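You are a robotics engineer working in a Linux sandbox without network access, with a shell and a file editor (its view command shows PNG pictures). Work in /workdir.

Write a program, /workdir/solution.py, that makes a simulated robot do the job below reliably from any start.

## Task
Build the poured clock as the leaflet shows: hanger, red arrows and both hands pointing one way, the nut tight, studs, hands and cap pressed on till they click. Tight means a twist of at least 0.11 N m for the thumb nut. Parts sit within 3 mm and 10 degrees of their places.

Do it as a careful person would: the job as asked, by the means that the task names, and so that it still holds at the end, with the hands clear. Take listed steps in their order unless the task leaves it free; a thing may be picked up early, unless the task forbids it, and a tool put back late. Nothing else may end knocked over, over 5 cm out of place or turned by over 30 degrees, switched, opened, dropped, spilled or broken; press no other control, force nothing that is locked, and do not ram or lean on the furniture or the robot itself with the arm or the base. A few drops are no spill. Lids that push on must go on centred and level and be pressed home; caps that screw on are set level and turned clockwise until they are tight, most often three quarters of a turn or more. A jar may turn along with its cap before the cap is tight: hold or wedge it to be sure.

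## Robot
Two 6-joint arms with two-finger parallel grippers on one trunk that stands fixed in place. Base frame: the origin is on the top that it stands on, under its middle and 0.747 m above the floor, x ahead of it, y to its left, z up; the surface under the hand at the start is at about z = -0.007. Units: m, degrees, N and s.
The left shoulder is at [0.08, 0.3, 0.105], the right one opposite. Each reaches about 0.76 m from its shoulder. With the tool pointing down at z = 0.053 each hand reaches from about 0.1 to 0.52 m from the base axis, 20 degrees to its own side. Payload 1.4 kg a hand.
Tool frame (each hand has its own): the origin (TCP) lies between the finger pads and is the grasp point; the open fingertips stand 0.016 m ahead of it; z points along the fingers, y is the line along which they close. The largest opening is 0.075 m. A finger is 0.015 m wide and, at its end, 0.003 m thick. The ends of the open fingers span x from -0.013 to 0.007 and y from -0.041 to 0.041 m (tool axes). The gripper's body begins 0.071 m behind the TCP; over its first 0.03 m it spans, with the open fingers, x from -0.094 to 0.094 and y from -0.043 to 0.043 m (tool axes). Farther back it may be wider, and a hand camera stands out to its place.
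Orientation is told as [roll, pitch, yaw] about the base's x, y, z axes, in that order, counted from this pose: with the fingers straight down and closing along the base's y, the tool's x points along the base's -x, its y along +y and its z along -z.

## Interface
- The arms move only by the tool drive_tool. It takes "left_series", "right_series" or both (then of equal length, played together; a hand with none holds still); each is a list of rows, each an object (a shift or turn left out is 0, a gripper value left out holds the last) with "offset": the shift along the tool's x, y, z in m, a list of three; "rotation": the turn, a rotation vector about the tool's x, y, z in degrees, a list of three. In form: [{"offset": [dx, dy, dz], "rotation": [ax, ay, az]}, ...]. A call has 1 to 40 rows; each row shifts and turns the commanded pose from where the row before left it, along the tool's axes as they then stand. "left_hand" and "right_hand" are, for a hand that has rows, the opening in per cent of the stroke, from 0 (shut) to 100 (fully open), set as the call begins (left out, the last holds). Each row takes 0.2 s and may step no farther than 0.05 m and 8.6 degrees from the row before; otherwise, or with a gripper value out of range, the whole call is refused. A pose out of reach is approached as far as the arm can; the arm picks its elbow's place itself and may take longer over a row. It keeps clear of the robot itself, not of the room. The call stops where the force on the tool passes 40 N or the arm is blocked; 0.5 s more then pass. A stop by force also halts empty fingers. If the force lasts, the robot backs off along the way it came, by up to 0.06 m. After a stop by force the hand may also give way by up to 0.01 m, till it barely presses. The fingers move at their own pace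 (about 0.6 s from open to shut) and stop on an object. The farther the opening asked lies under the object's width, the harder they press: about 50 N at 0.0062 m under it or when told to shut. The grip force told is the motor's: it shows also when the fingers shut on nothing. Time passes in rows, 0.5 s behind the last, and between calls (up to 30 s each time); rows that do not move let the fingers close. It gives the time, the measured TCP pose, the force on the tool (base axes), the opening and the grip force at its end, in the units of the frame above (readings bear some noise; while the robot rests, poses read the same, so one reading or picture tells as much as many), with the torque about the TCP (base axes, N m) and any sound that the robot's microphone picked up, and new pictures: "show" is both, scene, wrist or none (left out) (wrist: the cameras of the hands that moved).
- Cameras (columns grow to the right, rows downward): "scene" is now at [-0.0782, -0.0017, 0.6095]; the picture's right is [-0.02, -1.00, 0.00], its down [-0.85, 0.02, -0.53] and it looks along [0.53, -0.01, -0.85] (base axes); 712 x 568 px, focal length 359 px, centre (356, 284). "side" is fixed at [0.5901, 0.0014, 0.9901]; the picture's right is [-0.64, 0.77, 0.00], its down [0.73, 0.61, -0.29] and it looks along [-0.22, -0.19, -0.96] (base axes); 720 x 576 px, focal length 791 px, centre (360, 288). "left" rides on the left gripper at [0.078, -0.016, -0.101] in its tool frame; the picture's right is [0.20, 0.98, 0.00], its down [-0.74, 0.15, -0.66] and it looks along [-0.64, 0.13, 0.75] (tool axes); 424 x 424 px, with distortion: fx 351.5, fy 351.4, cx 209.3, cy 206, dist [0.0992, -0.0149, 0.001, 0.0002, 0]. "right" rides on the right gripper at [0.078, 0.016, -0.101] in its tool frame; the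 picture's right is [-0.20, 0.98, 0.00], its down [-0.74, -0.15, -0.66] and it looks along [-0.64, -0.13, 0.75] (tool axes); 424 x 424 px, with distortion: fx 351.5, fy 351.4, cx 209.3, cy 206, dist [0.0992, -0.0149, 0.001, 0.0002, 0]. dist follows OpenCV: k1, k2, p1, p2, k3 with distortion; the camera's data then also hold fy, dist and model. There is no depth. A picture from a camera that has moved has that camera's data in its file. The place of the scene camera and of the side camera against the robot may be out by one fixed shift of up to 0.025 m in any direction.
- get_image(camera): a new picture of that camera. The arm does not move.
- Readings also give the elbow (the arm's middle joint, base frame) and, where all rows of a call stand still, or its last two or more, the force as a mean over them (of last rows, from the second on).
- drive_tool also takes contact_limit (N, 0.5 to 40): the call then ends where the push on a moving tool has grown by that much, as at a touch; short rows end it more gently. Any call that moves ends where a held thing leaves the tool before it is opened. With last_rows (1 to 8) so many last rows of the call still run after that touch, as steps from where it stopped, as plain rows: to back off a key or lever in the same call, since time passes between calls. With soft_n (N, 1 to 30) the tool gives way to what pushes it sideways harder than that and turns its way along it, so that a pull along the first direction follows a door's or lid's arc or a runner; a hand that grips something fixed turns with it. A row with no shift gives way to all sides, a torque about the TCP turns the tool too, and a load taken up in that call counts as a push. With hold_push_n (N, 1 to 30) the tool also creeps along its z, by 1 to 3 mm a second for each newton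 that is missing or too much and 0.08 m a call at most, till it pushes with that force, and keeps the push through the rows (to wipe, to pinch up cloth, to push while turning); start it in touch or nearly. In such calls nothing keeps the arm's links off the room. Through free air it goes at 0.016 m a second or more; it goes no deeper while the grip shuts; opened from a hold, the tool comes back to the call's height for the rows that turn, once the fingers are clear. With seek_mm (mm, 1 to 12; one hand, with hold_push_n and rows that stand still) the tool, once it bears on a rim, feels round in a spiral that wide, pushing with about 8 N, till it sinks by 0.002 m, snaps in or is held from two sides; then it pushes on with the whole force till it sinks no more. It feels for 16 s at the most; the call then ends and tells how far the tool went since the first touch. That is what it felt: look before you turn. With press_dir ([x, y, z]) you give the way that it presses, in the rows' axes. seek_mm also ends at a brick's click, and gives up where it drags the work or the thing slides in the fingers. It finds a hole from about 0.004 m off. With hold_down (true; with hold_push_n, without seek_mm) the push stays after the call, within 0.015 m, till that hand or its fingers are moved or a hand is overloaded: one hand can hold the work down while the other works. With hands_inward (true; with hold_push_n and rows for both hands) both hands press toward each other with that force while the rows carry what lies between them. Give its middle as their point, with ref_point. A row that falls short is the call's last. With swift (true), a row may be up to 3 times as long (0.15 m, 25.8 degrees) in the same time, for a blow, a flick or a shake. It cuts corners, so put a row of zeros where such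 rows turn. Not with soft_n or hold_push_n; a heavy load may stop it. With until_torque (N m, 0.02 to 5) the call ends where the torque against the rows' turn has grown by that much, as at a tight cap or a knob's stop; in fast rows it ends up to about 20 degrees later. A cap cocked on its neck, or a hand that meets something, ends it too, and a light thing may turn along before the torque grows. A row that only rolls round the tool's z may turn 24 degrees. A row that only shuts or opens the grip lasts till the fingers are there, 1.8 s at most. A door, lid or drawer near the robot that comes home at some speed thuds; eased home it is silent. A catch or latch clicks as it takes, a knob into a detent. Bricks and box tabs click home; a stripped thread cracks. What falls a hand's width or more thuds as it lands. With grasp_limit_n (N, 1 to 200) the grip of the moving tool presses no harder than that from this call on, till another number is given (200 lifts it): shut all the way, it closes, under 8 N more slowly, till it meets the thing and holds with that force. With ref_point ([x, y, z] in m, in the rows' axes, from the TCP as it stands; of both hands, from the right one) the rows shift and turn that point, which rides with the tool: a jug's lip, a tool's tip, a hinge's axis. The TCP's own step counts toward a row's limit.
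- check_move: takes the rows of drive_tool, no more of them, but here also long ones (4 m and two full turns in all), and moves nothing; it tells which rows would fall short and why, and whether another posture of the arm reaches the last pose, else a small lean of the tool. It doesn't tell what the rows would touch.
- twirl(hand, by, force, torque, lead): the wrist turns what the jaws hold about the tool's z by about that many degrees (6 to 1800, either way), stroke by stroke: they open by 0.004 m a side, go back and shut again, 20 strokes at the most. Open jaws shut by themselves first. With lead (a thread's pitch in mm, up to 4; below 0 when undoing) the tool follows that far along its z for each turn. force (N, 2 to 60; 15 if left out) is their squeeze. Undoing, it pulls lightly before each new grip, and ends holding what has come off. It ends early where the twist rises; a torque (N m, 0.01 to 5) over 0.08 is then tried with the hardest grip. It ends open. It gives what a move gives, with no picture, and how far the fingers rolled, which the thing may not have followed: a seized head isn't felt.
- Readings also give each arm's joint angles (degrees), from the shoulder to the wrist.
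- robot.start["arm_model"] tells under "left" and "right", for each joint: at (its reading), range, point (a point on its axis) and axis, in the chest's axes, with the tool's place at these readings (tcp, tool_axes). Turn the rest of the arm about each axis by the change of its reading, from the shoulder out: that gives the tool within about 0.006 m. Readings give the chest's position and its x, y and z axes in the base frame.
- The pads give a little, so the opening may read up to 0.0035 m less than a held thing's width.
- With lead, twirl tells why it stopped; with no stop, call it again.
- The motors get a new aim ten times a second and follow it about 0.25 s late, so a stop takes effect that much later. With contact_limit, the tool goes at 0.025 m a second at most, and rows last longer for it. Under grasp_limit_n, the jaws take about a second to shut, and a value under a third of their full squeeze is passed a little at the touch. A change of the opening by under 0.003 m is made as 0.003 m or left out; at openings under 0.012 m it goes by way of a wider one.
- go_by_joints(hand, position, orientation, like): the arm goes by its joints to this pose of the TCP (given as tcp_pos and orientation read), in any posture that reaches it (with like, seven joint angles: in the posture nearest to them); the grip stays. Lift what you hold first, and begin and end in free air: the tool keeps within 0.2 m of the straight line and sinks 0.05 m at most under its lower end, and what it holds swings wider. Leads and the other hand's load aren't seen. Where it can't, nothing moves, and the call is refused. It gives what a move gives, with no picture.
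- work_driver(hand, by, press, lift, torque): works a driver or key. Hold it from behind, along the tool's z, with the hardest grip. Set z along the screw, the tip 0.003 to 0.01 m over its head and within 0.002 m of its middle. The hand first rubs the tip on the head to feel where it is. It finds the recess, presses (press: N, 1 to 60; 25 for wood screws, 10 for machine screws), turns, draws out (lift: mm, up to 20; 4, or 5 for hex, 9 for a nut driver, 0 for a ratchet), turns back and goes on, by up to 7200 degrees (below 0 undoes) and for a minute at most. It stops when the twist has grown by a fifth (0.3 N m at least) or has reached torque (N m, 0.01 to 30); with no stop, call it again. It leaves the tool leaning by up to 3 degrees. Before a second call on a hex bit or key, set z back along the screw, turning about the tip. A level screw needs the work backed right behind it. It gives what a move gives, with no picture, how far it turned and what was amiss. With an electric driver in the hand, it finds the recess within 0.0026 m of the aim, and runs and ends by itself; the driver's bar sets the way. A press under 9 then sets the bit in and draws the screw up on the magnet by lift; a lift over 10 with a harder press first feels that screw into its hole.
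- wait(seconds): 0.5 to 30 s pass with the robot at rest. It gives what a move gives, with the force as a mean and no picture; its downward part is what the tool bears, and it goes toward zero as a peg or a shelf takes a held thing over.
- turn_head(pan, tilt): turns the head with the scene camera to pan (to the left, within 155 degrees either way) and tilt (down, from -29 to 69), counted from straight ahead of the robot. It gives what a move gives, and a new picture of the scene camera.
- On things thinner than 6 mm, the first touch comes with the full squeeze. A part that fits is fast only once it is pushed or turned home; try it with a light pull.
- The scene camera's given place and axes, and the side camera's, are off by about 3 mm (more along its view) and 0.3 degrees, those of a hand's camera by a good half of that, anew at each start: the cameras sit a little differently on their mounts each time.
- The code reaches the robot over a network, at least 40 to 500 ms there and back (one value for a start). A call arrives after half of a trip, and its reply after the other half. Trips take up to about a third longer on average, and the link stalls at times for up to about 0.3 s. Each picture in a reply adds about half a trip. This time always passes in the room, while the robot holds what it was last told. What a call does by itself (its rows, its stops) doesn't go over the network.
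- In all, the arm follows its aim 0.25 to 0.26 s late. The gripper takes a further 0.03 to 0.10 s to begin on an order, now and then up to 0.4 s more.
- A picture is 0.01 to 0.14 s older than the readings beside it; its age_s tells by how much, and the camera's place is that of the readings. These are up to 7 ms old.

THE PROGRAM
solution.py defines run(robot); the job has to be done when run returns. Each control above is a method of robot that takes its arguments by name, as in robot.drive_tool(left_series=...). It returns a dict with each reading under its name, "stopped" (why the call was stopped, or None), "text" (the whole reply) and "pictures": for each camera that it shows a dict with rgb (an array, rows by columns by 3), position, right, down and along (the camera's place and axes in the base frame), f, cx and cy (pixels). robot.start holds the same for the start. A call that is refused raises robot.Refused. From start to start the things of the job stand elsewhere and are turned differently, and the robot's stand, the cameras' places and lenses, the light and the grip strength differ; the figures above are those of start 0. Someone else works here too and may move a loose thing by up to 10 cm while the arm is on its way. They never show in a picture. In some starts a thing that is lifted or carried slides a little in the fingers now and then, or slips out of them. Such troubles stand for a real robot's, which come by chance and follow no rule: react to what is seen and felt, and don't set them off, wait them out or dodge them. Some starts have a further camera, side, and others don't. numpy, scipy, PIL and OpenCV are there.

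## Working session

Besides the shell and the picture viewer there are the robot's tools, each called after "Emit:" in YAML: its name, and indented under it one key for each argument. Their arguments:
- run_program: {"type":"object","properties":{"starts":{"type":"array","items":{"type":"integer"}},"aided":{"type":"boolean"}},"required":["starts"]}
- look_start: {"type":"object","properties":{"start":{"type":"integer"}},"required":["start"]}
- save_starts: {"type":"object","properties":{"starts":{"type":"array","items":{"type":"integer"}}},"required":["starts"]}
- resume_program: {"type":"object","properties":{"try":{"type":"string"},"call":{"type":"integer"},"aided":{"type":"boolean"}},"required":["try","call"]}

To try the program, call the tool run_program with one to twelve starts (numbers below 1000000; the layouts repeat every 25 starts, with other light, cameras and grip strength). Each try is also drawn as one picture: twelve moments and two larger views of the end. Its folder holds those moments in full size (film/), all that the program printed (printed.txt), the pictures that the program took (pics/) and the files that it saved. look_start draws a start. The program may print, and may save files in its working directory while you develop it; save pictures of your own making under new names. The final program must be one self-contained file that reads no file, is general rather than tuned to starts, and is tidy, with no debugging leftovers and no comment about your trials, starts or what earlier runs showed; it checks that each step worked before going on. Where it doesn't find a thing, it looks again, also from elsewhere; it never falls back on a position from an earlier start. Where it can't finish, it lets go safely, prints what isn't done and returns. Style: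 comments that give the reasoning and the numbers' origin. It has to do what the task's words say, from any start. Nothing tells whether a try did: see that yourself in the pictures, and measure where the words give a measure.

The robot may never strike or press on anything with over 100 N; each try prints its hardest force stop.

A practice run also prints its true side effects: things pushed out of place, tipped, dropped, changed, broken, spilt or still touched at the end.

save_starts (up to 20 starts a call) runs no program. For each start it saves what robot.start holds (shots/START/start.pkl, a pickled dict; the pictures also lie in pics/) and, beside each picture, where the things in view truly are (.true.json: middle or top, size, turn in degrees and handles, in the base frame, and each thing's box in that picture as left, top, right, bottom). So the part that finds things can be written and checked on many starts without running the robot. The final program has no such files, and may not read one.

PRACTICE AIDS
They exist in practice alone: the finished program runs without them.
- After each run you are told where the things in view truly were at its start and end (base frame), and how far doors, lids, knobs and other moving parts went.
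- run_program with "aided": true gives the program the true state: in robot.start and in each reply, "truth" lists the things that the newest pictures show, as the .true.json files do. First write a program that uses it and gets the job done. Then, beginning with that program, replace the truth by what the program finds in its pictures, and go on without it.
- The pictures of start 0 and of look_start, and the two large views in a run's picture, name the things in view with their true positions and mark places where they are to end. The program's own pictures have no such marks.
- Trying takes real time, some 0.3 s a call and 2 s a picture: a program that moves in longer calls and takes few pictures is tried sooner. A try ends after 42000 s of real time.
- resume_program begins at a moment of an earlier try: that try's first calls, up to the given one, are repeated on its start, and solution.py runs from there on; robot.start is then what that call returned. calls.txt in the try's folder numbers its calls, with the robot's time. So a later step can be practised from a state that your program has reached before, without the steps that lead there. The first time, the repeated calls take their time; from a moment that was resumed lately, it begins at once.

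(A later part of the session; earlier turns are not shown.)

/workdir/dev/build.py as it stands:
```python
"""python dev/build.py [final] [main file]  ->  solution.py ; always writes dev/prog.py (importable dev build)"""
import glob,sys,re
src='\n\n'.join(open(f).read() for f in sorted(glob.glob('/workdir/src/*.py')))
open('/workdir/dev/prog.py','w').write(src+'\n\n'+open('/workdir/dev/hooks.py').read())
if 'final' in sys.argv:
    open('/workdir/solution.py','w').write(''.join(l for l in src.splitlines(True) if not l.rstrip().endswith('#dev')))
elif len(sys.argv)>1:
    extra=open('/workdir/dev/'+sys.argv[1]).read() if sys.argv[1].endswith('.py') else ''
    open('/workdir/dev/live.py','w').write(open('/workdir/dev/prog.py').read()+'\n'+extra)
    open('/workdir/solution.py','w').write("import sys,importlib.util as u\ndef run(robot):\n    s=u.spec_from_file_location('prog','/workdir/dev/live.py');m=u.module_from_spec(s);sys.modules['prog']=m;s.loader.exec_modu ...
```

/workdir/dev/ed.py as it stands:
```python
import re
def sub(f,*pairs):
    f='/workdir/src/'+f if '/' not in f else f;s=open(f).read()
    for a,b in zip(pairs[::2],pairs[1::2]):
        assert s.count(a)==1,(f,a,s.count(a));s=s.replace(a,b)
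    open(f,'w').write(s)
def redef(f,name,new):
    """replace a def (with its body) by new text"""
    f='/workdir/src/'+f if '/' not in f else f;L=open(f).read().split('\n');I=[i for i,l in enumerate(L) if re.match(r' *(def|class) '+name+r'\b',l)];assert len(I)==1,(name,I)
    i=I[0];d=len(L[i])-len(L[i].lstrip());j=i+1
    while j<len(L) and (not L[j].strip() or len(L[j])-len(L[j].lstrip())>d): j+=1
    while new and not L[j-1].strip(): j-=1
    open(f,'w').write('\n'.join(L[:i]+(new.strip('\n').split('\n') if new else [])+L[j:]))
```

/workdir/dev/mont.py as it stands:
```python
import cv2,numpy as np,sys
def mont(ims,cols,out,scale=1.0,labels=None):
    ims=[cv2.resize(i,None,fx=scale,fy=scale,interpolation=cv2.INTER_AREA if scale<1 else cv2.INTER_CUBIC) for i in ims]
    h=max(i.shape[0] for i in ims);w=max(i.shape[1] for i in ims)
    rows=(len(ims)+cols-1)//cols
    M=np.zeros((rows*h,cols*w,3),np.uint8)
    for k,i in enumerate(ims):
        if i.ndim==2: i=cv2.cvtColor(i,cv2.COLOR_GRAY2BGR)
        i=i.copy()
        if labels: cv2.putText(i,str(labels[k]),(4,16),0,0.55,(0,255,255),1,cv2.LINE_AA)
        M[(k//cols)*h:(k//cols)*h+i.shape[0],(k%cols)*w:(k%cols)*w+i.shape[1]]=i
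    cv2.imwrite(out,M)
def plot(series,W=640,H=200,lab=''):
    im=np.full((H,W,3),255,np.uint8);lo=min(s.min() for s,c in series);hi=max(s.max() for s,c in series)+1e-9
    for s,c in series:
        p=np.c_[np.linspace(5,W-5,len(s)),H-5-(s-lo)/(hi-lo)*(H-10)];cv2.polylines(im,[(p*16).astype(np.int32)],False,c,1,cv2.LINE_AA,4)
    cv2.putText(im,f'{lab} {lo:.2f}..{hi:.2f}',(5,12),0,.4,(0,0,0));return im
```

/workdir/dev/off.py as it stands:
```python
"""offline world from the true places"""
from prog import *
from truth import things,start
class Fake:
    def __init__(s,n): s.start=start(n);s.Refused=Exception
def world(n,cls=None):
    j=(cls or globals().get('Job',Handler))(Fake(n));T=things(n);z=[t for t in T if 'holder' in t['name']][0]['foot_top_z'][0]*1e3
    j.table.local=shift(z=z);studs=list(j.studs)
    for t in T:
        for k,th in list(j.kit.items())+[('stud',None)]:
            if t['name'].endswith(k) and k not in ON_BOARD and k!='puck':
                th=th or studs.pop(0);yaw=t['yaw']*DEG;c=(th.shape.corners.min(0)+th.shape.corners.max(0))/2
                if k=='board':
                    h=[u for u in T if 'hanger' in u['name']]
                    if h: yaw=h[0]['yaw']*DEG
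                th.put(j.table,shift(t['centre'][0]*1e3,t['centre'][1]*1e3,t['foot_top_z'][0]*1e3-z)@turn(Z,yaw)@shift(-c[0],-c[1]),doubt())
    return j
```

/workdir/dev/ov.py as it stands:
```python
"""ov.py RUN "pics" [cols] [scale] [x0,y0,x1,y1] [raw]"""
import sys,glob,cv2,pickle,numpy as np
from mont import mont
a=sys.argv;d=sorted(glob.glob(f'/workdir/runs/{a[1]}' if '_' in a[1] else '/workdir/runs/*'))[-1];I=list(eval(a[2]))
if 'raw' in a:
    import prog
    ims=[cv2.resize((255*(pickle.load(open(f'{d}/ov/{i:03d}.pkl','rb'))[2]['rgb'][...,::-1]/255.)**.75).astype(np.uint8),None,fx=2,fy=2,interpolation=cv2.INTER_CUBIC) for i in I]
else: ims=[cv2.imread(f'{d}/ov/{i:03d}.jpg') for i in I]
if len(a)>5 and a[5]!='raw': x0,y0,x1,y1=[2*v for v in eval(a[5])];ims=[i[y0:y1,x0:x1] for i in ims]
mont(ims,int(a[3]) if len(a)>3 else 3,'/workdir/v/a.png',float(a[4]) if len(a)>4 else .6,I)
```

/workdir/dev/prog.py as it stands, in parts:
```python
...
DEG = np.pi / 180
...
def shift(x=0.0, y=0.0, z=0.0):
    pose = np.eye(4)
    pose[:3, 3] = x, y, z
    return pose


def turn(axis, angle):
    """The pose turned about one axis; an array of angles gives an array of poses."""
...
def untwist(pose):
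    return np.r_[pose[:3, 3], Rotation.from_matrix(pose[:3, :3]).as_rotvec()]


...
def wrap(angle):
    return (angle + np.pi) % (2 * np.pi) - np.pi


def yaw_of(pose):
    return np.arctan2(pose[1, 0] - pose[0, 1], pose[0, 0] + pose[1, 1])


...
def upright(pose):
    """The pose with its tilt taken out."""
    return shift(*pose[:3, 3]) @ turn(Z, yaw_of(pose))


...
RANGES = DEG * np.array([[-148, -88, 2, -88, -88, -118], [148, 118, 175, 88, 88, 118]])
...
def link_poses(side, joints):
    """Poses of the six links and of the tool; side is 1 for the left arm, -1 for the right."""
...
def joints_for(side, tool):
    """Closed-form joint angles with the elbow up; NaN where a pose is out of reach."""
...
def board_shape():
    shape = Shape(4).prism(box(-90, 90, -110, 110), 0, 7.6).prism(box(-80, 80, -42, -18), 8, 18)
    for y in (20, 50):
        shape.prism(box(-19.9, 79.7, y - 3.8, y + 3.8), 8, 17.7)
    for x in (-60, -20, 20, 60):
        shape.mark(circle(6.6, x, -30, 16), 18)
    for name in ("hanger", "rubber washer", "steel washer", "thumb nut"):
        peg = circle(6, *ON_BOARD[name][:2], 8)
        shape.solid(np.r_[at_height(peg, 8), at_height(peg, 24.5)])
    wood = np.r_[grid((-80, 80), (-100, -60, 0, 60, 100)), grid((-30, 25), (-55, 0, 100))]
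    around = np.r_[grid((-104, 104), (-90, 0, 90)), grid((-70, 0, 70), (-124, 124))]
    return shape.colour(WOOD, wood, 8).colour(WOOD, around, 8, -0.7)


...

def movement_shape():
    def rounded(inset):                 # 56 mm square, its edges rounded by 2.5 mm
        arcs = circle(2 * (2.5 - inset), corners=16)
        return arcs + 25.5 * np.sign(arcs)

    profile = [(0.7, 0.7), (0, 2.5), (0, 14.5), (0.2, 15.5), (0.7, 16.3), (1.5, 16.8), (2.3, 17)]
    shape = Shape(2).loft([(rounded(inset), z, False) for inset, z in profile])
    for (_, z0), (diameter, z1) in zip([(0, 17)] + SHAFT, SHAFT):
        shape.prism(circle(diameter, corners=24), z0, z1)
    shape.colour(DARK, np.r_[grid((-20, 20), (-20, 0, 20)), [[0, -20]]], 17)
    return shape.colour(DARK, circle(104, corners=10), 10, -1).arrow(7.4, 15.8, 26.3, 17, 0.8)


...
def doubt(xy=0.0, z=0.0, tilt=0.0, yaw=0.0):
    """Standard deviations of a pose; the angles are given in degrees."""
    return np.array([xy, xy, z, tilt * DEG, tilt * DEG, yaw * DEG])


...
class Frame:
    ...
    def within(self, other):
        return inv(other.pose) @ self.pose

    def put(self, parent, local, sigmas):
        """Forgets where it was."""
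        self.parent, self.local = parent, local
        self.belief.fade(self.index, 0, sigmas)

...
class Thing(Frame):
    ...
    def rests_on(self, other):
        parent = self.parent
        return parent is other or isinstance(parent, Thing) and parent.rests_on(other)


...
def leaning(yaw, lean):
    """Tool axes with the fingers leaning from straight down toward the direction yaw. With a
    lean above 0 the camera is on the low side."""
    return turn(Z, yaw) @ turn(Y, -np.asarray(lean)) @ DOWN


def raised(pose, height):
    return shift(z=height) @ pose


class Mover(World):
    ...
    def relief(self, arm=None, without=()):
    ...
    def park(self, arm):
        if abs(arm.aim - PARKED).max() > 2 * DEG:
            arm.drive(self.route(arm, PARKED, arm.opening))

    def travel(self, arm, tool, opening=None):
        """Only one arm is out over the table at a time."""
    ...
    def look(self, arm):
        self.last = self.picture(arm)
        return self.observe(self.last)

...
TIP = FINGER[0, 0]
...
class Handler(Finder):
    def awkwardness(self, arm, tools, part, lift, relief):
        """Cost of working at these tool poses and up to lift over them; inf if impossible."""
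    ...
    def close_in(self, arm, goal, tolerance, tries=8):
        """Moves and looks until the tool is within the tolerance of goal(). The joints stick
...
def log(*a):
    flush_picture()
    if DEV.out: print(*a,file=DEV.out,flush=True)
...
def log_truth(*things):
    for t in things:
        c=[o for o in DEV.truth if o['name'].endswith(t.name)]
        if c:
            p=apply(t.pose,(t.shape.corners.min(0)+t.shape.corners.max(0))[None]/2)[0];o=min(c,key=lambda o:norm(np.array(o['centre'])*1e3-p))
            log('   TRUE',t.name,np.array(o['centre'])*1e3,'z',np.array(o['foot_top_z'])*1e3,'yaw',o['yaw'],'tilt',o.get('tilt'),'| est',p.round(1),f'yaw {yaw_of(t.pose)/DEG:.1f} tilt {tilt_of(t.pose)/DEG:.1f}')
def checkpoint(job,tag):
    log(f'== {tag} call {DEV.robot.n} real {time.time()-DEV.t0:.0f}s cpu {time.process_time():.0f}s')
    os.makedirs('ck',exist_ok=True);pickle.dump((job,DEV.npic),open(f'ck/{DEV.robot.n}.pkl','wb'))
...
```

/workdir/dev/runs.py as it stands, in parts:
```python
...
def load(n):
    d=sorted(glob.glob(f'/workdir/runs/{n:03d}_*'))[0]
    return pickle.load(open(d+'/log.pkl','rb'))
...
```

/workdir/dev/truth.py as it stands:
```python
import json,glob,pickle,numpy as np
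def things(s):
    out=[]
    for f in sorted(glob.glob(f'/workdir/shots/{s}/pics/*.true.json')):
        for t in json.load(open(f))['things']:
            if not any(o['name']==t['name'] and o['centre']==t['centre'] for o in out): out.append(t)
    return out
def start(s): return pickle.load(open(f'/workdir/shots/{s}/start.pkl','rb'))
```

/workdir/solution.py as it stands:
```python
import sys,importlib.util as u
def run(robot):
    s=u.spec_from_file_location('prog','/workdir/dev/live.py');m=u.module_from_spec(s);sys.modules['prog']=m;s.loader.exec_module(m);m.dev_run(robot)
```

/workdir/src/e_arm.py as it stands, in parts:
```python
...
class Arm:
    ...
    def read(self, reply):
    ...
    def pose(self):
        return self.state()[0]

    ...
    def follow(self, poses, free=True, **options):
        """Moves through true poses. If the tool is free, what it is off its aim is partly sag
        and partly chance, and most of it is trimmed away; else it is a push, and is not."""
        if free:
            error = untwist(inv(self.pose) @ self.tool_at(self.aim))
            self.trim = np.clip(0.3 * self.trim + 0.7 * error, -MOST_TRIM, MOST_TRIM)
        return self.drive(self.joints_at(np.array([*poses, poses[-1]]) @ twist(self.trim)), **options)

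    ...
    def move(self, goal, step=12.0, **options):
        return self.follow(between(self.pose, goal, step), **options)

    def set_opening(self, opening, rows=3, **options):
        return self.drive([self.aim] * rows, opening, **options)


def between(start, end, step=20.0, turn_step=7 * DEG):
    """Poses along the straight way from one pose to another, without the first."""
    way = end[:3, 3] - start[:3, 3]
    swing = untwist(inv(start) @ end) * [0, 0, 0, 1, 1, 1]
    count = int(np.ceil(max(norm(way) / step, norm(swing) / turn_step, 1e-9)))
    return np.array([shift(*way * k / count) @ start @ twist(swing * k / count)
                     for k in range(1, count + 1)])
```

```bash
cd /workdir/dev && cat > t_dial.py <<'E'
from off import *
Hs=np.arange(0,360,10)*DEG;SK=np.arange(-60,61,20)*DEG
def tools(pose,tilt,pivot):
    out=[]
    for flip in(1,-1):
        for s in SK:
            level=shift(-68*np.cos(s),68*np.sin(s),2.5)@leaning(0,np.pi/2)@turn(Z,flip*np.pi/2)
            out.append(shift(*pose[:3,3])@turn(Z,Hs)@shift(pivot)@turn(Y,tilt*DEG)@shift(-pivot)@level)
    return np.array(out)
for n in range(26):
    j=world(n);K=j.kit;H=K['holder'].pose;D=K['dial'];K['movement'].put(K['holder'],shift(z=12),doubt());K['hanger'].parent=K['rubber washer'].parent=None
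    k=int(round(wrap(yaw_of(H)-yaw_of(D.pose))/DEG/10))
    for a in j.arms:
        R=j.relief(a,[D,K['puck']]);R2=j.relief(a,[D,K['holder']])
        f=lambda p,t,pv,R:np.isfinite(j.awkwardness(a,tools(p,t,pv),D,40,R))
        p=f(D.pose,4,38,R)|(f(D.pose,12,-68,R)&f(D.pose,12,38,R));q=f(raised(H,38),4,0,R2)|f(raised(H,46),10,0,R2)
        s=lambda m:''.join('.123456789#'[min(v,10)] for v in m.sum(0))
        both=p.any(1)&q.any(1)
        print('%2d'%n,a.name[0],s(np.roll(p,k,1)),s(q),'direct',(np.roll(p,k,1)&q).sum(),'any',both.sum())
E
OMP_NUM_THREADS=1 python t_dial.py
```

```text
 0 l ................................32.. 1...........................232.1144 direct 0 any 4
 0 r ..............244................... 321..169##82......................24 direct 0 any 5
 1 l .................................... 773........................25641..24 direct 0 any 0
 1 r .................13752.............. 49#########41....................... direct 0 any 11
 2 l 2.1.........................2752...1 5#975.......................65451..2 direct 10 any 10
 2 r 754.............................1276 ###########71......................5 direct 15 any 13
 3 l ............................1221.... .......................2#########841 direct 6 any 5
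 3 r .................................... 2...332..........................122 direct 0 any 0
 4 l ..................59#73..132........ #81.........................248##### direct 0 any 14
 4 r 3541........................12111..1 ########2......................37### direct 16 any 10
 5 l ....................762....121...... #86.......................757#32.26# direct 1 any 10
 5 r 1........................22555888764 ####969###87......................17 direct 4 any 14
 6 l 31.148893.......................5998 5.......................8##########9 direct 30 any 14
 6 r ...1#######7###87................... 2..14672........................3764 direct 15 any 14
 7 l 1...............................1... 872.......................476831.25# direct 1 any 2
 7 r ..23312............................. ####96####831......................2 direct 6 any 9
 8 l ........................58783...2231 ##87.......................789#63.26 direct 9 any 12
 8 r 421..........................2335477 ###########3......................19 direct 13 any 13
 9 l .................................... 5757...............................1 direct 0 any 0
 9 r ..38984............................. 5###########3......................2 direct 26 any 11
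10 l .......................78841..2422.. ##82......................26##96238# direct 1 any 12
10 r 211.........................59#98673 ##########41......................39 direct 9 any 14
11 l ...........652....1................. 5#87........................6431...3 direct 0 any 6
11 r ...............133422............... ###########51......................3 direct 0 any 13
12 l ..............5#9941.148961......... ##6......................17#####79## direct 0 any 13
12 r ...................248#######8742... #########871......................7# direct 0 any 14
13 l ..................7#73......1....... 962.......................76861..36# direct 1 any 11
13 r 2.......................32322.1111.1 8##94117##87.......................4 direct 3 any 10
14 l .................................... 11.........................6631..1.. direct 0 any 0
14 r .................................... .159767#####71...................... direct 0 any 0
15 l ..................18642...1......... #8..........................1468#### direct 0 any 9
15 r 13334...........................1... 83149##86.......................57## direct 4 any 9
16 l ...651....1......................... 8777........................6871...4 direct 0 any 7
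16 r .......123412....................... ###########41......................4 direct 11 any 11
17 l .................................... ###97.........................12468# direct 0 any 0
17 r ....38##5........................... ###########2......................26 direct 36 any 11
18 l ............7642...2321............. ##87.......................76###5339 direct 0 any 11
18 r ................24889867461......... ##########93......................38 direct 0 any 14
19 l ..................1................. 772.......................175742.136 direct 0 any 1
19 r ........................211......... 6##########84......................1 direct 0 any 3
20 l 3212...........................22..1 #4.........................1358##### direct 8 any 9
20 r ...1131..13443...................... 747####7.......................34### direct 5 any 10
21 l .........................6631....... .1................................1. direct 0 any 0
21 r .....1.........................1.... ..38########83...................... direct 1 any 2
22 l .........................499942..... 8.......................4########### direct 36 any 12
22 r ..........1......................... 2.149772.......................36584 direct 0 any 1
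23 l .....................7#841.....1.... ...........................322...... direct 0 any 3
23 r 5544........................11....25 ...1.3.25####7...................... direct 0 any 14
24 l 3631................................ 97........................2765...249 direct 1 any 6
24 r .......21........................... 59##9779###31......................1 direct 3 any 2
25 l .................................... 356........................77762..12 direct 0 any 0
25 r ..............1332.................. .69########73....................... direct 0 any 5
```

```bash
cd /workdir/dev && cat > m3.py <<'E'
exec(open('/workdir/dev/m1.py').read())
def rock(h,t,pv): return turn(Z,h)@shift(pv)@turn(Y,t*DEG)@shift(-pv)@turn(Z,-h)
def main(robot,j):
    K=j.kit;H,M,D=K['holder'],K['movement'],K['dial']
    if not D.rests_on(H):
        a=j.arms[1];Hs=np.arange(0,360,5)*DEG;best=(9e9,);th=25
        R=j.relief(a,[D,K['puck']]);R0=j.relief(a)
        for flip in(1,-1):
            level=shift(-68,0,2.5)@leaning(0,np.pi/2)@turn(Z,flip*np.pi/2);P=upright(D.pose)@turn(Z,-yaw_of(D.pose))
            op=turn(Z,Hs)@shift(-75)@turn(Y,th*DEG)@shift(75,0,9.5)@level
            c=j.awkwardness(a,P@op,D,80,R)+j.awkwardness(a,P@op@shift(z=-35),D,30,R0)
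            S=shift(*H.pose[:3,3]);q=j.awkwardness(a,S@shift(z=38)@rock(Hs,4,0)@turn(Z,Hs)@level,D,50,R0)
            log(c.round(1),q.round(1))
            if c.min()+q.min()<best[0]: best=(c.min()+q.min(),inv(D.pose)@P@op[c.argmin()],inv(D.pose)@P@rock(Hs,th,38)[c.argmin()]@turn(Z,Hs[c.argmin()])@level,inv(D.pose)@P@turn(Z,Hs[c.argmin()])@level,Hs[q.argmin()])
        _,op,up,hold,hp=best
        j.travel(a,D.pose@op@shift(z=-35),32);j.look(a);j.close_in(a,lambda:D.pose@op@shift(z=-28),1.5);j.close_in(a,lambda:D.pose@op,1.5)
        a.follow(between(a.pose,D.pose@up,10),opening=14);a.set_opening(0);a.move(raised(a.pose,20),5)
        D.put(a,inv(hold),doubt(3,.3,1,3));a.held=D;j.look(a);log_truth(D,K['puck']);log(untwist(hold@D.within(a)));checkpoint(j,'held dial')
        d=inv(D.within(a))[:3,2];h=np.arctan2(d[1],d[0]);spin=turn(Z,hp-h-yaw_of(M.pose))@rock(h,4,0)
        seat=lambda:M.pose@shift(z=21.2)
        goal=lambda h:raised(seat()@spin,h)@inv(D.within(a))
        j.travel(a,goal(60));j.look(a)
        for h,t in((45,1.5),(39,1),(30,1),(21,.7),(16,1),(11,1),(7,1),(4.5,1)): j.close_in(a,lambda:goal(h),(t,t,1.5),4);log_truth(D)
        a.held=None;a.set_opening(23);D.put(M,shift(z=21.2)@turn(Z,yaw_of(D.within(M))),doubt(.3,.1,.2,2))
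        a.move(a.pose@shift(z=-38),6,free=False);a.move(raised(a.pose,60));j.look(a);log_truth(D);checkpoint(j,'put dial')
    a=j.arms[0]
    T=lambda y,h:shift(*M.pose[:3,3])@shift(z=26.2+h)@leaning(y*DEG,0)@shift(-1.5,0,-TIP)
    j.travel(a,T(-80,45),70);j.look(a);j.close_in(a,lambda:T(-80,3),1);log_truth(D,K['hanger'])
    a.move(T(-80,-5),2);a.follow([T(y,-5) for y in range(-80,1,5)],False);a.move(T(0,45),free=False);j.look(a);log_truth(D,K['hanger'])
E
python build.py m3.py; echo "014_start7 162" > resume.txt
```

```text
(no output)
```

Emit:
resume_program:
  try: "014_start7"
  call: 162
  aided: true

```text
start 7: the program ran to its end; ended at 334 s after 63 calls; force stops 0; side effects: none; picture: runs/015_start7/film.png
truly, at the start (base frame, m): clock holder middle [0.336, 0.043, 0.012], turned 177.0 degrees; clock movement middle [0.144, 0.11, 0.024], turned -157.0 degrees; steel hanger middle [0.378, -0.145, 0.014], turned -87.0 degrees; rubber washer middle [0.24, -0.152, 0.015], turned -177.0 degrees; poured dial middle [0.278, 0.254, 0.033], turned -174.0 degrees; steel washer middle [0.242, -0.202, 0.015], turned -177.0 degrees; thumb nut middle [0.245, -0.252, 0.018], turned -177.0 degrees; hour stud middle [0.177, -0.104, 0.003], turned -33.0 degrees; hour stud middle [0.191, -0.219, 0.003], turned 3.0 degrees; hour stud middle [0.474, -0.099, 0.003], turned -26.0 degrees; hour stud middle [0.248, -0.332, 0.003], turned -30.0 degrees; hour hand middle [0.399, -0.209, 0.017], turned 93.0 degrees; minute hand middle [0.388, -0.259, 0.017], turned 93.0 degrees; red cap middle [0.144, -0.146, 0.002], turned -157.0 degrees; parts board middle [0.328, -0.208, 0.008], turned -87.0 degrees; leaflet middle [0.612, 0.135, 0.128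], turned -92.0 degrees
truly, at the end (base frame, m): clock holder middle [0.336, 0.043, 0.012], turned 177.0 degrees; clock movement middle [0.336, 0.056, 0.036], turned 177.0 degrees; steel hanger middle [0.341, 0.032, 0.025], turned -166.0 degrees; rubber washer middle [0.335, 0.056, 0.028], turned -149.0 degrees; poured dial middle [0.369, -0.044, 0.018], turned 143.0 degrees; steel washer middle [0.242, -0.203, 0.015], turned -177.0 degrees; thumb nut middle [0.245, -0.253, 0.018], turned -177.0 degrees; hour stud middle [0.177, -0.104, 0.003], turned -33.0 degrees; hour stud middle [0.191, -0.219, 0.003], turned 3.0 degrees; hour stud middle [0.474, -0.099, 0.003], turned -26.0 degrees; hour stud middle [0.248, -0.332, 0.003], turned -30.0 degrees; hour hand middle [0.4, -0.211, 0.017], turned 93.0 degrees; minute hand middle [0.388, -0.261, 0.017], turned 93.0 degrees; red cap middle [0.144, -0.146, 0.002], turned -157.0 degrees; wooden puck middle [0.278, 0.254, 0.013], turned 146.0 degrees; leaflet middle [0.612, 0.135, 0.128], turned -92.0 degrees
```

```bash
cd /workdir && dev/L '015*' 'c163' 'Traceb' 200
```

```text
 c163 r 21r at [225.5 173.8 53.4] lag [0.4 -1.3 -1.5] F [1 0 0] op 32.2 
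 p79: dial(221 0.69 0.6 m1.4) puck(28 0.79 0.5 m0.2)
 c165 r 2r at [231.9 178.6 52.7] lag [1.2 1.1 1.1] F [-0 -2 -1] op 32.2 
 p80: dial(232 0.75 0.4 m1.8) puck!(27 0.74 0.5 m0.4)
 miss [0.86 -0.8 -0.15]
 c167 r 4r at [245.7 199.9 43.3] lag [0.2 1.2 -1.9] F [-0 -1 1] op 32.2 
 p81: dial(250 0.66 0.3 m1.5) puck(31 0.90 0.5 m1.5)
 miss [-1.34 -0.04 -2.89]
 c169 r 2r at [243.6 200.9 41.2] lag [-0.2 0.6 -1.8] F [-1 -1 0] op 32.2 
 p82: dial(242 0.70 0.3 m0.7) puck(31 0.81 0.5 m1.7)
 miss [-1.12 0.09 -0.51]
 c171 r 5r at [246.1 204.7 75 ] lag [0.8 2 7.2] F [1 -1 -1] op 14.4 
 c172 r 3r at [247.1 206.7 78.6] lag [-0.1 0.1 3.5] F [1 1 -0] op 4.4 
 c173 r 5r at [246.5 202.5 87.8] lag [1 3.4 14.2] F [0 0 -1] op 4.4 
 p83: dial(123 0.78 0.5 m0.4) puck(101 0.73 0.3 m1.4)
 TRUE dial [280 257 52] z [3 101] yaw -177.0 tilt 27 | est [276.5 254.1 56.5] yaw -173.9 tilt 26.6
 TRUE puck [278 254 13] z [-4 31] yaw 146.0 tilt 0 | est [274.5 256.2 15.1] yaw -83.9 tilt 0.1
[-0.27 0.66 0.1 -0 0 0 ]
== held dial call 174 real 15s cpu 2s
 route arch 1 crowding 0.3 rows 8.3
 c175 r 10r at [263.5 51.5 92 ] lag [0.3 -1.4 3.2] F [-1 1 -0] op 4.4 
 p84: hold(171 0.80 0.7 m2.4) dial(125 0.78 0.5 m1.4) move!(112 0.47 0.7 m2.1) hang(49 0.82 0.5 m2.0) rubb!(38 0.61 0.0 m2.1) puck(35 0.86 0.5 m1.8)
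 c177 r 2r at [263.7 49.9 81.6] lag [2 -0.5 3 ] F [0 -3 0] op 4.4 
 p85: hold(187 0.72 0.8 m1.5) dial(125 0.77 0.5 m1.1) move!(106 0.53 0.8 m2.0) hang(54 0.89 0.6 m0.8) rubb(36 0.94 -0.1 m1.8) puck(22 1.00 0.5 m1.7)
 miss [1.1 0.24 1.65]
 c179 r 2r at [265.2 52 83.2] lag [2 -0.8 3.6] F [0 0 -1] op 4.4 
 p86: hold(174 0.81 0.8 m2.1) dial(126 0.79 0.5 m1.0) move!(109 0.55 0.8 m1.3) hang(50 0.82 0.7 m0.4) rubb(40 0.90 0.2 m1.4) puck(23 0.96 0.5 m0.7)
 miss [0.31 -2.15 -0.59]
 c181 r 2r at [265.1 51.5 82.5] lag [1.7 -1.2 6.9] F [-0 0 -1] op 4.4 
 p87: hold(180 0.83 0.8 m1.7) dial(126 0.76 0.5 m0.8) move!(110 0.56 0.8 m1.3) hang(55 0.76 0.6 m0.6) rubb(49 0.94 0.1 m0.3) puck(20 0.95 0.5 m0.6)
 miss [0.01 -1.01 0.45]
 TRUE dial [337 57 76] z [66 85] yaw 129.0 tilt 4 | est [331.9 57.3 77.3] yaw 131.5 tilt 4.2
 c183 r 2r at [263.9 51.3 79.3] lag [2 -3.1 -0.4] F [0 -1 -0] op 4.4 
 p88: hold(180 0.76 0.8 m0.8) dial(126 0.75 0.5 m0.8) move!(100 0.54 0.9 m1.7) hang(55 0.82 0.7 m0.3) rubb(54 0.85 0.2 m0.4) puck(21 1.00 0.5 m0.4)
 miss [0.19 0.26 -2.78]
 c185 r 2r at [264.5 51.4 76.6] lag [2 -0.7 2.1] F [0 -2 0] op 4.4 
 p89: hold(196 0.78 0.8 m0.8) dial(122 0.73 0.5 m0.7) move(113 0.63 0.9 m1.3) hang(57 0.89 0.7 m0.2) rubb(52 0.81 0.1 m0.4) puck(19 0.95 0.5 m0.3)
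 miss [-0.05 -0.12 0.64]
 TRUE dial [337 56 70] z [60 79] yaw 129.0 tilt 4 | est [332 56.2 71.2] yaw 131.3 tilt 4.1
 c187 r 2r at [265.2 50.1 68.1] lag [1.2 -1.5 0.2] F [-0 1 0] op 4.4 
 p90: hold(218 0.76 0.9 m1.4) dial(123 0.71 0.5 m0.7) move!(95 0.53 0.8 m1.5) hang(62 0.81 0.6 m1.9) rubb(51 0.92 0.4 m0.8)
 miss [-0.21 1.38 0.01]
 c189 r 2r at [264.4 52.3 65.5] lag [1 -0.6 4 ] F [-0 -2 -2] op 4.4 
 p91: hold(222 0.80 0.9 m1.2) dial(121 0.72 0.5 m0.6) move(93 0.63 0.6 m1.4) hang(60 0.80 0.6 m0.2) rubb(43 0.81 0.2 m0.8)
 miss [-0.56 -0.32 2.71]
 c191 r 2r at [265 49.7 68.5] lag [-0.3 -0.8 5.3] F [-0 -1 -1] op 4.4 
 p92: hold(220 0.80 0.9 m1.0) dial(124 0.72 0.5 m0.6) move!(91 0.60 0.7 m1.4) hang(61 0.93 0.5 m0.1) rubb(44 0.84 0.3 m0.6)
 miss [-0.64 1.77 -0.56]
 c193 r 2r at [263.7 51.6 69.2] lag [0.6 0.3 2.2] F [-1 -2 -0] op 4.4 
 p93: hold(218 0.78 0.9 m1.0) dial(122 0.78 0.5 m0.6) move(96 0.65 0.9 m1.3) hang(60 0.85 0.7 m0.2) rubb(51 0.92 0.4 m0.7)
 miss [-0.53 0.52 -1.28]
 TRUE dial [338 56 62] z [52 72] yaw 129.0 tilt 4 | est [332.4 55.5 64.1] yaw 131.3 tilt 4.3
 c195 r 2r at [264.6 52 60.6] lag [-0.5 -0.5 0.7] F [-1 -1 0] op 4.4 
 p94: hold(226 0.77 0.8 m0.9) dial(123 0.72 0.5 m0.5) move(81 0.73 0.9 m1.5) hang(62 0.90 0.7 m1.1) rubb!(47 0.74 0.2 m0.6)
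 miss [-0.77 -0.14 -1.37]
 c197 r 2r at [263.7 50.7 56.4] lag [-0.3 2.4 7.4] F [1 -0 -2] op 4.4 
 p95: hold(227 0.83 0.7 m1.0) dial(120 0.73 0.5 m0.5) move(80 0.66 0.9 m0.9) hang(67 0.75 0.6 m0.5) rubb(46 0.80 0.5 m0.5)
 miss [0.06 1.48 3.26]
 c199 r 2r at [264.1 52.5 60.1] lag [-0.8 1.5 6.3] F [0 1 -2] op 4.4 
 p96: hold(218 0.75 0.8 m1.0) dial(120 0.78 0.5 m0.5) move(85 0.69 0.8 m1.1) hang(63 0.79 0.6 m1.1) rubb(48 0.81 0.4 m0.6)
 miss [-0.33 -0.55 -1.11]
 TRUE dial [337 57 53] z [43 63] yaw 129.0 tilt 4 | est [332.2 56.9 54.9] yaw 131.5 tilt 4.3
 c201 r 2r at [263.8 52 55.6] lag [-0.9 -0.7 0.1] F [-1 0 -1] op 4.4 
 p97: hold(227 0.83 0.8 m0.5) dial(119 0.76 0.5 m0.5) move(81 0.70 0.9 m1.1) hang(63 0.86 0.6 m0.7) rubb!(43 0.72 0.3 m1.0)
 miss [-0.11 -0.31 -1.63]
 c203 r 2r at [263.9 51.7 53.4] lag [-1.1 -0.9 1 ] F [1 -1 0] op 4.4 
 p98: hold(225 0.82 0.8 m0.6) dial(119 0.74 0.5 m0.4) move(77 0.71 0.9 m0.6) hang(61 0.85 0.5 m0.3) rubb!(42 0.71 0.4 m0.7)
 miss [-0.11 -0 0.76]
 TRUE dial [337 56 46] z [36 57] yaw 129.0 tilt 4 | est [332 56.3 48 ] yaw 131.5 tilt 4.3
 c205 r 2r at [264 51.9 49.6] lag [-1.2 -0.8 0.5] F [-1 -1 -0] op 4.4 
 p99: hold(219 0.78 0.9 m0.5) dial(120 0.77 0.5 m0.4) move!(61 0.62 0.9 m1.5) hang(53 0.87 0.6 m0.9) rubb!(43 0.56 0.2 m0.9)
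 miss [-0.04 0.05 -0.52]
 TRUE dial [337 56 43] z [33 53] yaw 129.0 tilt 4 | est [331.9 56.2 44.3] yaw 131.5 tilt 4.3
 c207 r 2r at [264.1 51 45 ] lag [-1.5 0.7 1.3] F [-0 -1 0] op 4.4 
 p100: hold(191 0.79 0.7 m0.9) dial(118 0.75 0.5 m0.4) move(66 0.64 0.8 m1.4) hang(57 0.82 0.5 m0.5) rubb!(42 0.55 0.6 m0.9)
 miss [0.3 0.66 -0.02]
 TRUE dial [337 55 38] z [28 48] yaw 129.0 tilt 4 | est [331.6 55.5 39.6] yaw 131.4 tilt 4.4
 c209 r 2r at [263.3 52.9 43.8] lag [-0.8 0.3 1 ] F [0 -0 0] op 4.4 
 p101: hold(190 0.76 0.8 m0.7) dial(120 0.77 0.5 m0.4) move(64 0.66 0.7 m1.5) rubb!(39 0.44 0.7 m0.6) hang!(42 0.71 0.3 m0.9)
 miss [0.46 -0.54 -1.41]
 TRUE dial [337 57 37] z [27 47] yaw 129.0 tilt 4 | est [331.4 56.7 38.6] yaw 131.4 tilt 4.3
 c211 r 3r at [263.7 52.5 44.8] lag [-1.1 0.3 0 ] F [0 -1 1] op 23.4 
 c212 r 8r at [249.6 51.9 46.5] lag [-23.8 2.1 3.4] F [1 0 -1] op 23.4 {'right hand out of reach, approached as far as the arm can': "row 4 (row 4: the arm would meet the robot's body; short by 0.006 
 c213 r 7r at [267.2 51.1 108.7] lag [-23.1 2.2 3.4] F [0 -1 -1] op 23.4 
 p102: dial!(167 0.26 0.1 m2.9) move!(61 0.64 0.5 m1.9)
 TRUE dial [341 55 61] z [3 120] yaw 123.0 tilt 32 | est [331.7 56.1 32.8] yaw 131.2 tilt 0.3
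== put dial call 214 real 80s cpu 7s
 route arch 1 crowding 2.4 rows 17.5
 c215 r 18r at [285.8 -305.1 383.9] lag [-22.2 7 4.7] F [1 1 2] op 23.4 
 c216 l 15r at [330.2 53 94.4] lag [0.5 0.8 -2.5] F [1 0 1] op 69.8 
 p103: dial!(220 0.29 0.2 m2.1) boar(151 0.91 0.9 m0.7) hold(76 0.67 0.7 m1.7) move!(56 0.66 0.5 m2.0) hour(21 0.95 0.2 m1.3)
 c218 l 5r at [331.7 55.4 53.4] lag [1.4 1 -3.3] F [-0 -1 1] op 69.8 
 p104: dial!(232 0.31 0.0 m2.1) move!(86 0.63 0.5 m0.8) boar(68 0.99 0.8 m1.5) hold(36 0.78 0.3 m0.2)
 miss [1.48 -0.21 -0.68]
 c220 l 2r at [332.5 55 52.9] lag [2.7 -0.7 -1.4] F [-1 1 0] op 69.8 
 p105: dial!(219 0.30 0.1 m2.0) move!(80 0.64 0.5 m0.3) boar(69 0.88 0.8 m1.1) hold(28 0.86 0.3 m0.8)
 miss [-0.08 0.46 -0.09]
 TRUE dial [355 -26 22] z [-11 55] yaw 156.0 tilt 18 | est [331.7 56.2 32.8] yaw 131.2 tilt 0.3
 TRUE hanger [341 32 25] z [25 26] yaw -166.0 tilt 0 | est [330.9 31.6 26.9] yaw 177.0 tilt 0.5
 c222 l 6r at [332.9 54.5 44.9] lag [0.4 1.7 -3.4] F [1 0 1] op 69.8 
 c223 l 18r at [326.9 61.9 46.7] lag [6.3 -2.6 -1.7] F [2 -1 2] op 69.6 
 c224 l 6r at [333.1 59 96 ] lag [-0.2 -0.6 -0.5] F [-0 1 0] op 69.8 
 p106: dial!(234 0.34 0.1 m2.1) move!(53 0.53 0.5 m1.9) hold!(51 0.57 0.1 m1.5)
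 TRUE dial [369 -44 18] z [-12 48] yaw 143.0 tilt 16 | est [331.7 56.2 32.8] yaw 131.2 tilt 0.3
 TRUE hanger [341 32 25] z [24 27] yaw -166.0 tilt 1 | est [330.9 31.6 26.9] yaw 177.0 tilt 0.5
end 225 calls 106 pictures real 105s cpu 8s
```

```bash
cd /workdir/dev && grep c212 ../runs/015*/log.txt | cut -c90-700; python ov.py . "[81,84,88,96]" 2 .6; cp ../v/a.png ../v/b.png;  python ov.py . "[88,96]" 2 1.3 80,40,330,260 raw
```

```text
ght hand out of reach, approached as far as the arm can': "row 4 (row 4: the arm would meet the robot's body; short by 0.006 m and 0.0 degrees)"}
```

View /workdir/v/b.png

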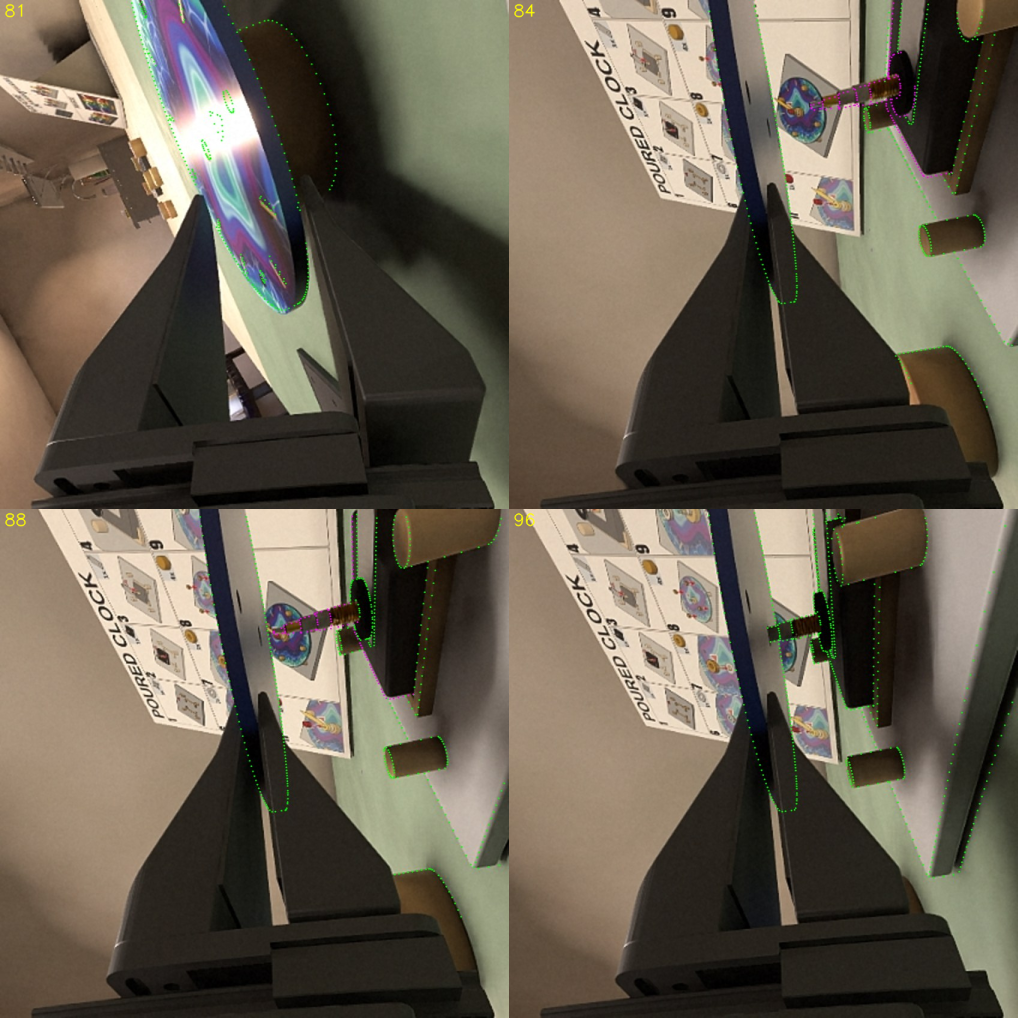

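```bash
cd /workdir/dev && cat > /tmp/e.py <<'E'
from ed import *
sub('/workdir/dev/m3.py','''            log(c.round(1),q.round(1))
''','''            q=q+j.awkwardness(a,S@shift(z=38)@rock(Hs,4,0)@turn(Z,Hs)@level@shift(z=-60),D,50,R0)+abs(Hs-.6)
''','''a.move(T(0,45),free=False);j.look(a);log_truth(D,K['hanger'])
''','''a.move(T(0,45),free=False);j.look(a);log_truth(D,K['hanger'])
    j.park(a);rng=np.random.default_rng(0);out=[]
    for k in range(260):
        a=j.arms[k%2]
        while 1:
            q=rng.uniform(*RANGES);T=link_poses(a.side,q)[6]
            if 10<T[2,3]<150 and T[2,2]<.1 and np.allclose(joints_for(a.side,T),q) and -150<T[0,3]<300 and T[1,3]*a.side<480: break
        Q=np.r_[np.linspace(a.aim,np.r_[q[0],a.aim[1:4],q[4:]],15)[1:-1],np.linspace(np.r_[q[0],a.aim[1:4],q[4:]],q,27)];P=[a.command,*link_poses(a.side,Q)[6]]
        rows=[{'offset':(s[:3]/1e3).tolist(),'rotation':(s[3:]/DEG).tolist()} for s in(untwist(inv(x)@y) for x,y in zip(P,P[1:]))]
        try: r=robot.check_move(**{a.name+'_series':rows});out.append((a.side,Q,r['text']))
        except Exception as e: out.append((a.side,Q,'REF'+str(e)))
    pickle.dump(out,open('cm.pkl','wb'))
''')
E
PYTHONPATH=. python /tmp/e.py; python build.py m3.py
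```

```text
(no output)
```

Emit:
resume_program:
  try: "014_start7"
  call: 162
  aided: true

```text
start 7: the program ran to its end; ended at 254 s after 0 calls; force stops 0; side effects: none; picture: runs/016_start7/film.png
truly, at the start (base frame, m): clock holder middle [0.336, 0.043, 0.012], turned 177.0 degrees; clock movement middle [0.144, 0.11, 0.024], turned -157.0 degrees; steel hanger middle [0.378, -0.145, 0.014], turned -87.0 degrees; rubber washer middle [0.24, -0.152, 0.015], turned -177.0 degrees; poured dial middle [0.278, 0.254, 0.033], turned -174.0 degrees; steel washer middle [0.242, -0.202, 0.015], turned -177.0 degrees; thumb nut middle [0.245, -0.252, 0.018], turned -177.0 degrees; hour stud middle [0.177, -0.104, 0.003], turned -33.0 degrees; hour stud middle [0.191, -0.219, 0.003], turned 3.0 degrees; hour stud middle [0.474, -0.099, 0.003], turned -26.0 degrees; hour stud middle [0.248, -0.332, 0.003], turned -30.0 degrees; hour hand middle [0.399, -0.209, 0.017], turned 93.0 degrees; minute hand middle [0.388, -0.259, 0.017], turned 93.0 degrees; red cap middle [0.144, -0.146, 0.002], turned -157.0 degrees; parts board middle [0.328, -0.208, 0.008], turned -87.0 degrees; leaflet middle [0.612, 0.135, 0.128], turned -92.0 degrees
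truly, at the end (base frame, m): clock holder middle [0.336, 0.043, 0.012], turned 177.0 degrees; clock movement middle [0.336, 0.055, 0.036], turned 177.0 degrees; steel hanger middle [0.335, 0.031, 0.025], turned 177.0 degrees; rubber washer middle [0.336, 0.055, 0.027], turned -162.0 degrees; poured dial middle [0.278, 0.254, 0.033], turned -174.0 degrees; steel washer middle [0.242, -0.202, 0.015], turned -177.0 degrees; hour stud middle [0.177, -0.104, 0.003], turned -33.0 degrees; hour stud middle [0.191, -0.219, 0.003], turned 3.0 degrees; hour stud middle [0.474, -0.099, 0.003], turned -26.0 degrees; hour stud middle [0.248, -0.332, 0.003], turned -30.0 degrees; red cap middle [0.144, -0.146, 0.002], turned -157.0 degrees; wooden puck middle [0.278, 0.254, 0.013], turned 146.0 degrees; leaflet middle [0.612, 0.135, 0.128], turned -92.0 degrees; parts board middle [0.327, -0.208, 0.008], turned -87.0 degrees
Traceback (most recent call last):
  File "/workdir/dev/live.py", line 1503, in dev_run
    try: main(DEV.robot,job)
         ~~~~^^^^^^^^^^^^^^^
  File "/workdir/dev/live.py", line 1523, in main
    _,op,up,hold,hp=best
    ^^^^^^^^^^^^^^^
ValueError: not enough values to unpack (expected 5, got 1)
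```

```bash
cd /workdir && dev/L '016*' 'held dial' 'Traceb' 170 | tail -22; python -c "
import pickle,re,collections
O=pickle.load(open('runs/016_start7/cm.pkl','rb'))
C=collections.Counter(re.sub(r'[-\d.]+','#',o[2])[:150] for o in O)
for k,v in C.most_common(14): print(v,k)
print([o[2] for o in O if 'body' in o[2]][0][:600])"
```

```text
Traceback (most recent call last):
  File "<string>", line 3, in <module>
    O=pickle.load(open('runs/016_start7/cm.pkl','rb'))
                  ~~~~^^^^^^^^^^^^^^^^^^^^^^^^^^^^^^^
FileNotFoundError: [Errno 2] No such file or directory: 'runs/016_start7/cm.pkl'
```

```bash
cd /workdir/dev && cat > /tmp/e.py <<'E'
from ed import *
sub('/workdir/dev/m3.py','''q=j.awkwardness(a,S@shift(z=38)@rock(Hs,4,0)@turn(Z,Hs)@level,D,50,R0)''','''q=j.awkwardness(a,S@shift(z=46)@rock(Hs,10,0)@turn(Z,Hs)@level,D,50,R0)''','S@shift(z=38)@rock(Hs,4,0)@turn(Z,Hs)@level@shift(z=-60),D,50,R0)+abs(Hs-.6)','S@shift(z=46)@rock(Hs,10,0)@turn(Z,Hs)@level@shift(z=-40),D,50,R0)+abs(Hs-.9)','@rock(h,4,0)','@rock(h,10,0)','((45,1.5),(39,1),(30,1),(21,.7),(16,1),(11,1),(7,1),(4.5,1))','((40,1.5),(28,1.5),(20,1),(13,1))')
E
PYTHONPATH=. python /tmp/e.py; python build.py m3.py
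```

```text
(no output)
```

Emit:
resume_program:
  try: "014_start7"
  call: 162
  aided: true

```text
start 7: the program ran to its end; ended at 384 s after 302 calls; force stops 0; side effects: none; picture: runs/017_start7/film.png
truly, at the start (base frame, m): clock holder middle [0.336, 0.043, 0.012], turned 177.0 degrees; clock movement middle [0.144, 0.11, 0.024], turned -157.0 degrees; steel hanger middle [0.378, -0.145, 0.014], turned -87.0 degrees; rubber washer middle [0.24, -0.152, 0.015], turned -177.0 degrees; poured dial middle [0.278, 0.254, 0.033], turned -174.0 degrees; steel washer middle [0.242, -0.202, 0.015], turned -177.0 degrees; thumb nut middle [0.245, -0.252, 0.018], turned -177.0 degrees; hour stud middle [0.177, -0.104, 0.003], turned -33.0 degrees; hour stud middle [0.191, -0.219, 0.003], turned 3.0 degrees; hour stud middle [0.474, -0.099, 0.003], turned -26.0 degrees; hour stud middle [0.248, -0.332, 0.003], turned -30.0 degrees; hour hand middle [0.399, -0.209, 0.017], turned 93.0 degrees; minute hand middle [0.388, -0.259, 0.017], turned 93.0 degrees; red cap middle [0.144, -0.146, 0.002], turned -157.0 degrees; parts board middle [0.328, -0.208, 0.008], turned -87.0 degrees; leaflet middle [0.612, 0.135, 0.128], turned -92.0 degrees
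truly, at the end (base frame, m): clock holder middle [0.336, 0.043, 0.012], turned 177.0 degrees; clock movement middle [0.336, 0.055, 0.036], turned 177.0 degrees; steel hanger middle [0.338, 0.03, 0.025], turned -178.0 degrees; rubber washer middle [0.337, 0.055, 0.027], turned -157.0 degrees; poured dial middle [0.335, 0.054, 0.031], turned -161.0 degrees; steel washer middle [0.242, -0.202, 0.015], turned -177.0 degrees; thumb nut middle [0.245, -0.252, 0.018], turned -177.0 degrees; hour stud middle [0.177, -0.104, 0.003], turned -33.0 degrees; hour stud middle [0.191, -0.219, 0.003], turned 3.0 degrees; hour stud middle [0.474, -0.099, 0.003], turned -26.0 degrees; hour stud middle [0.248, -0.332, 0.003], turned -30.0 degrees; hour hand middle [0.399, -0.209, 0.017], turned 93.0 degrees; minute hand middle [0.388, -0.259, 0.017], turned 93.0 degrees; red cap middle [0.144, -0.146, 0.002], turned -157.0 degrees; wooden puck middle [0.278, 0.254, 0.013], turned 146.0 degrees; parts board middle [0.327, -0.208, 0.008], turned -87.0 degrees
```

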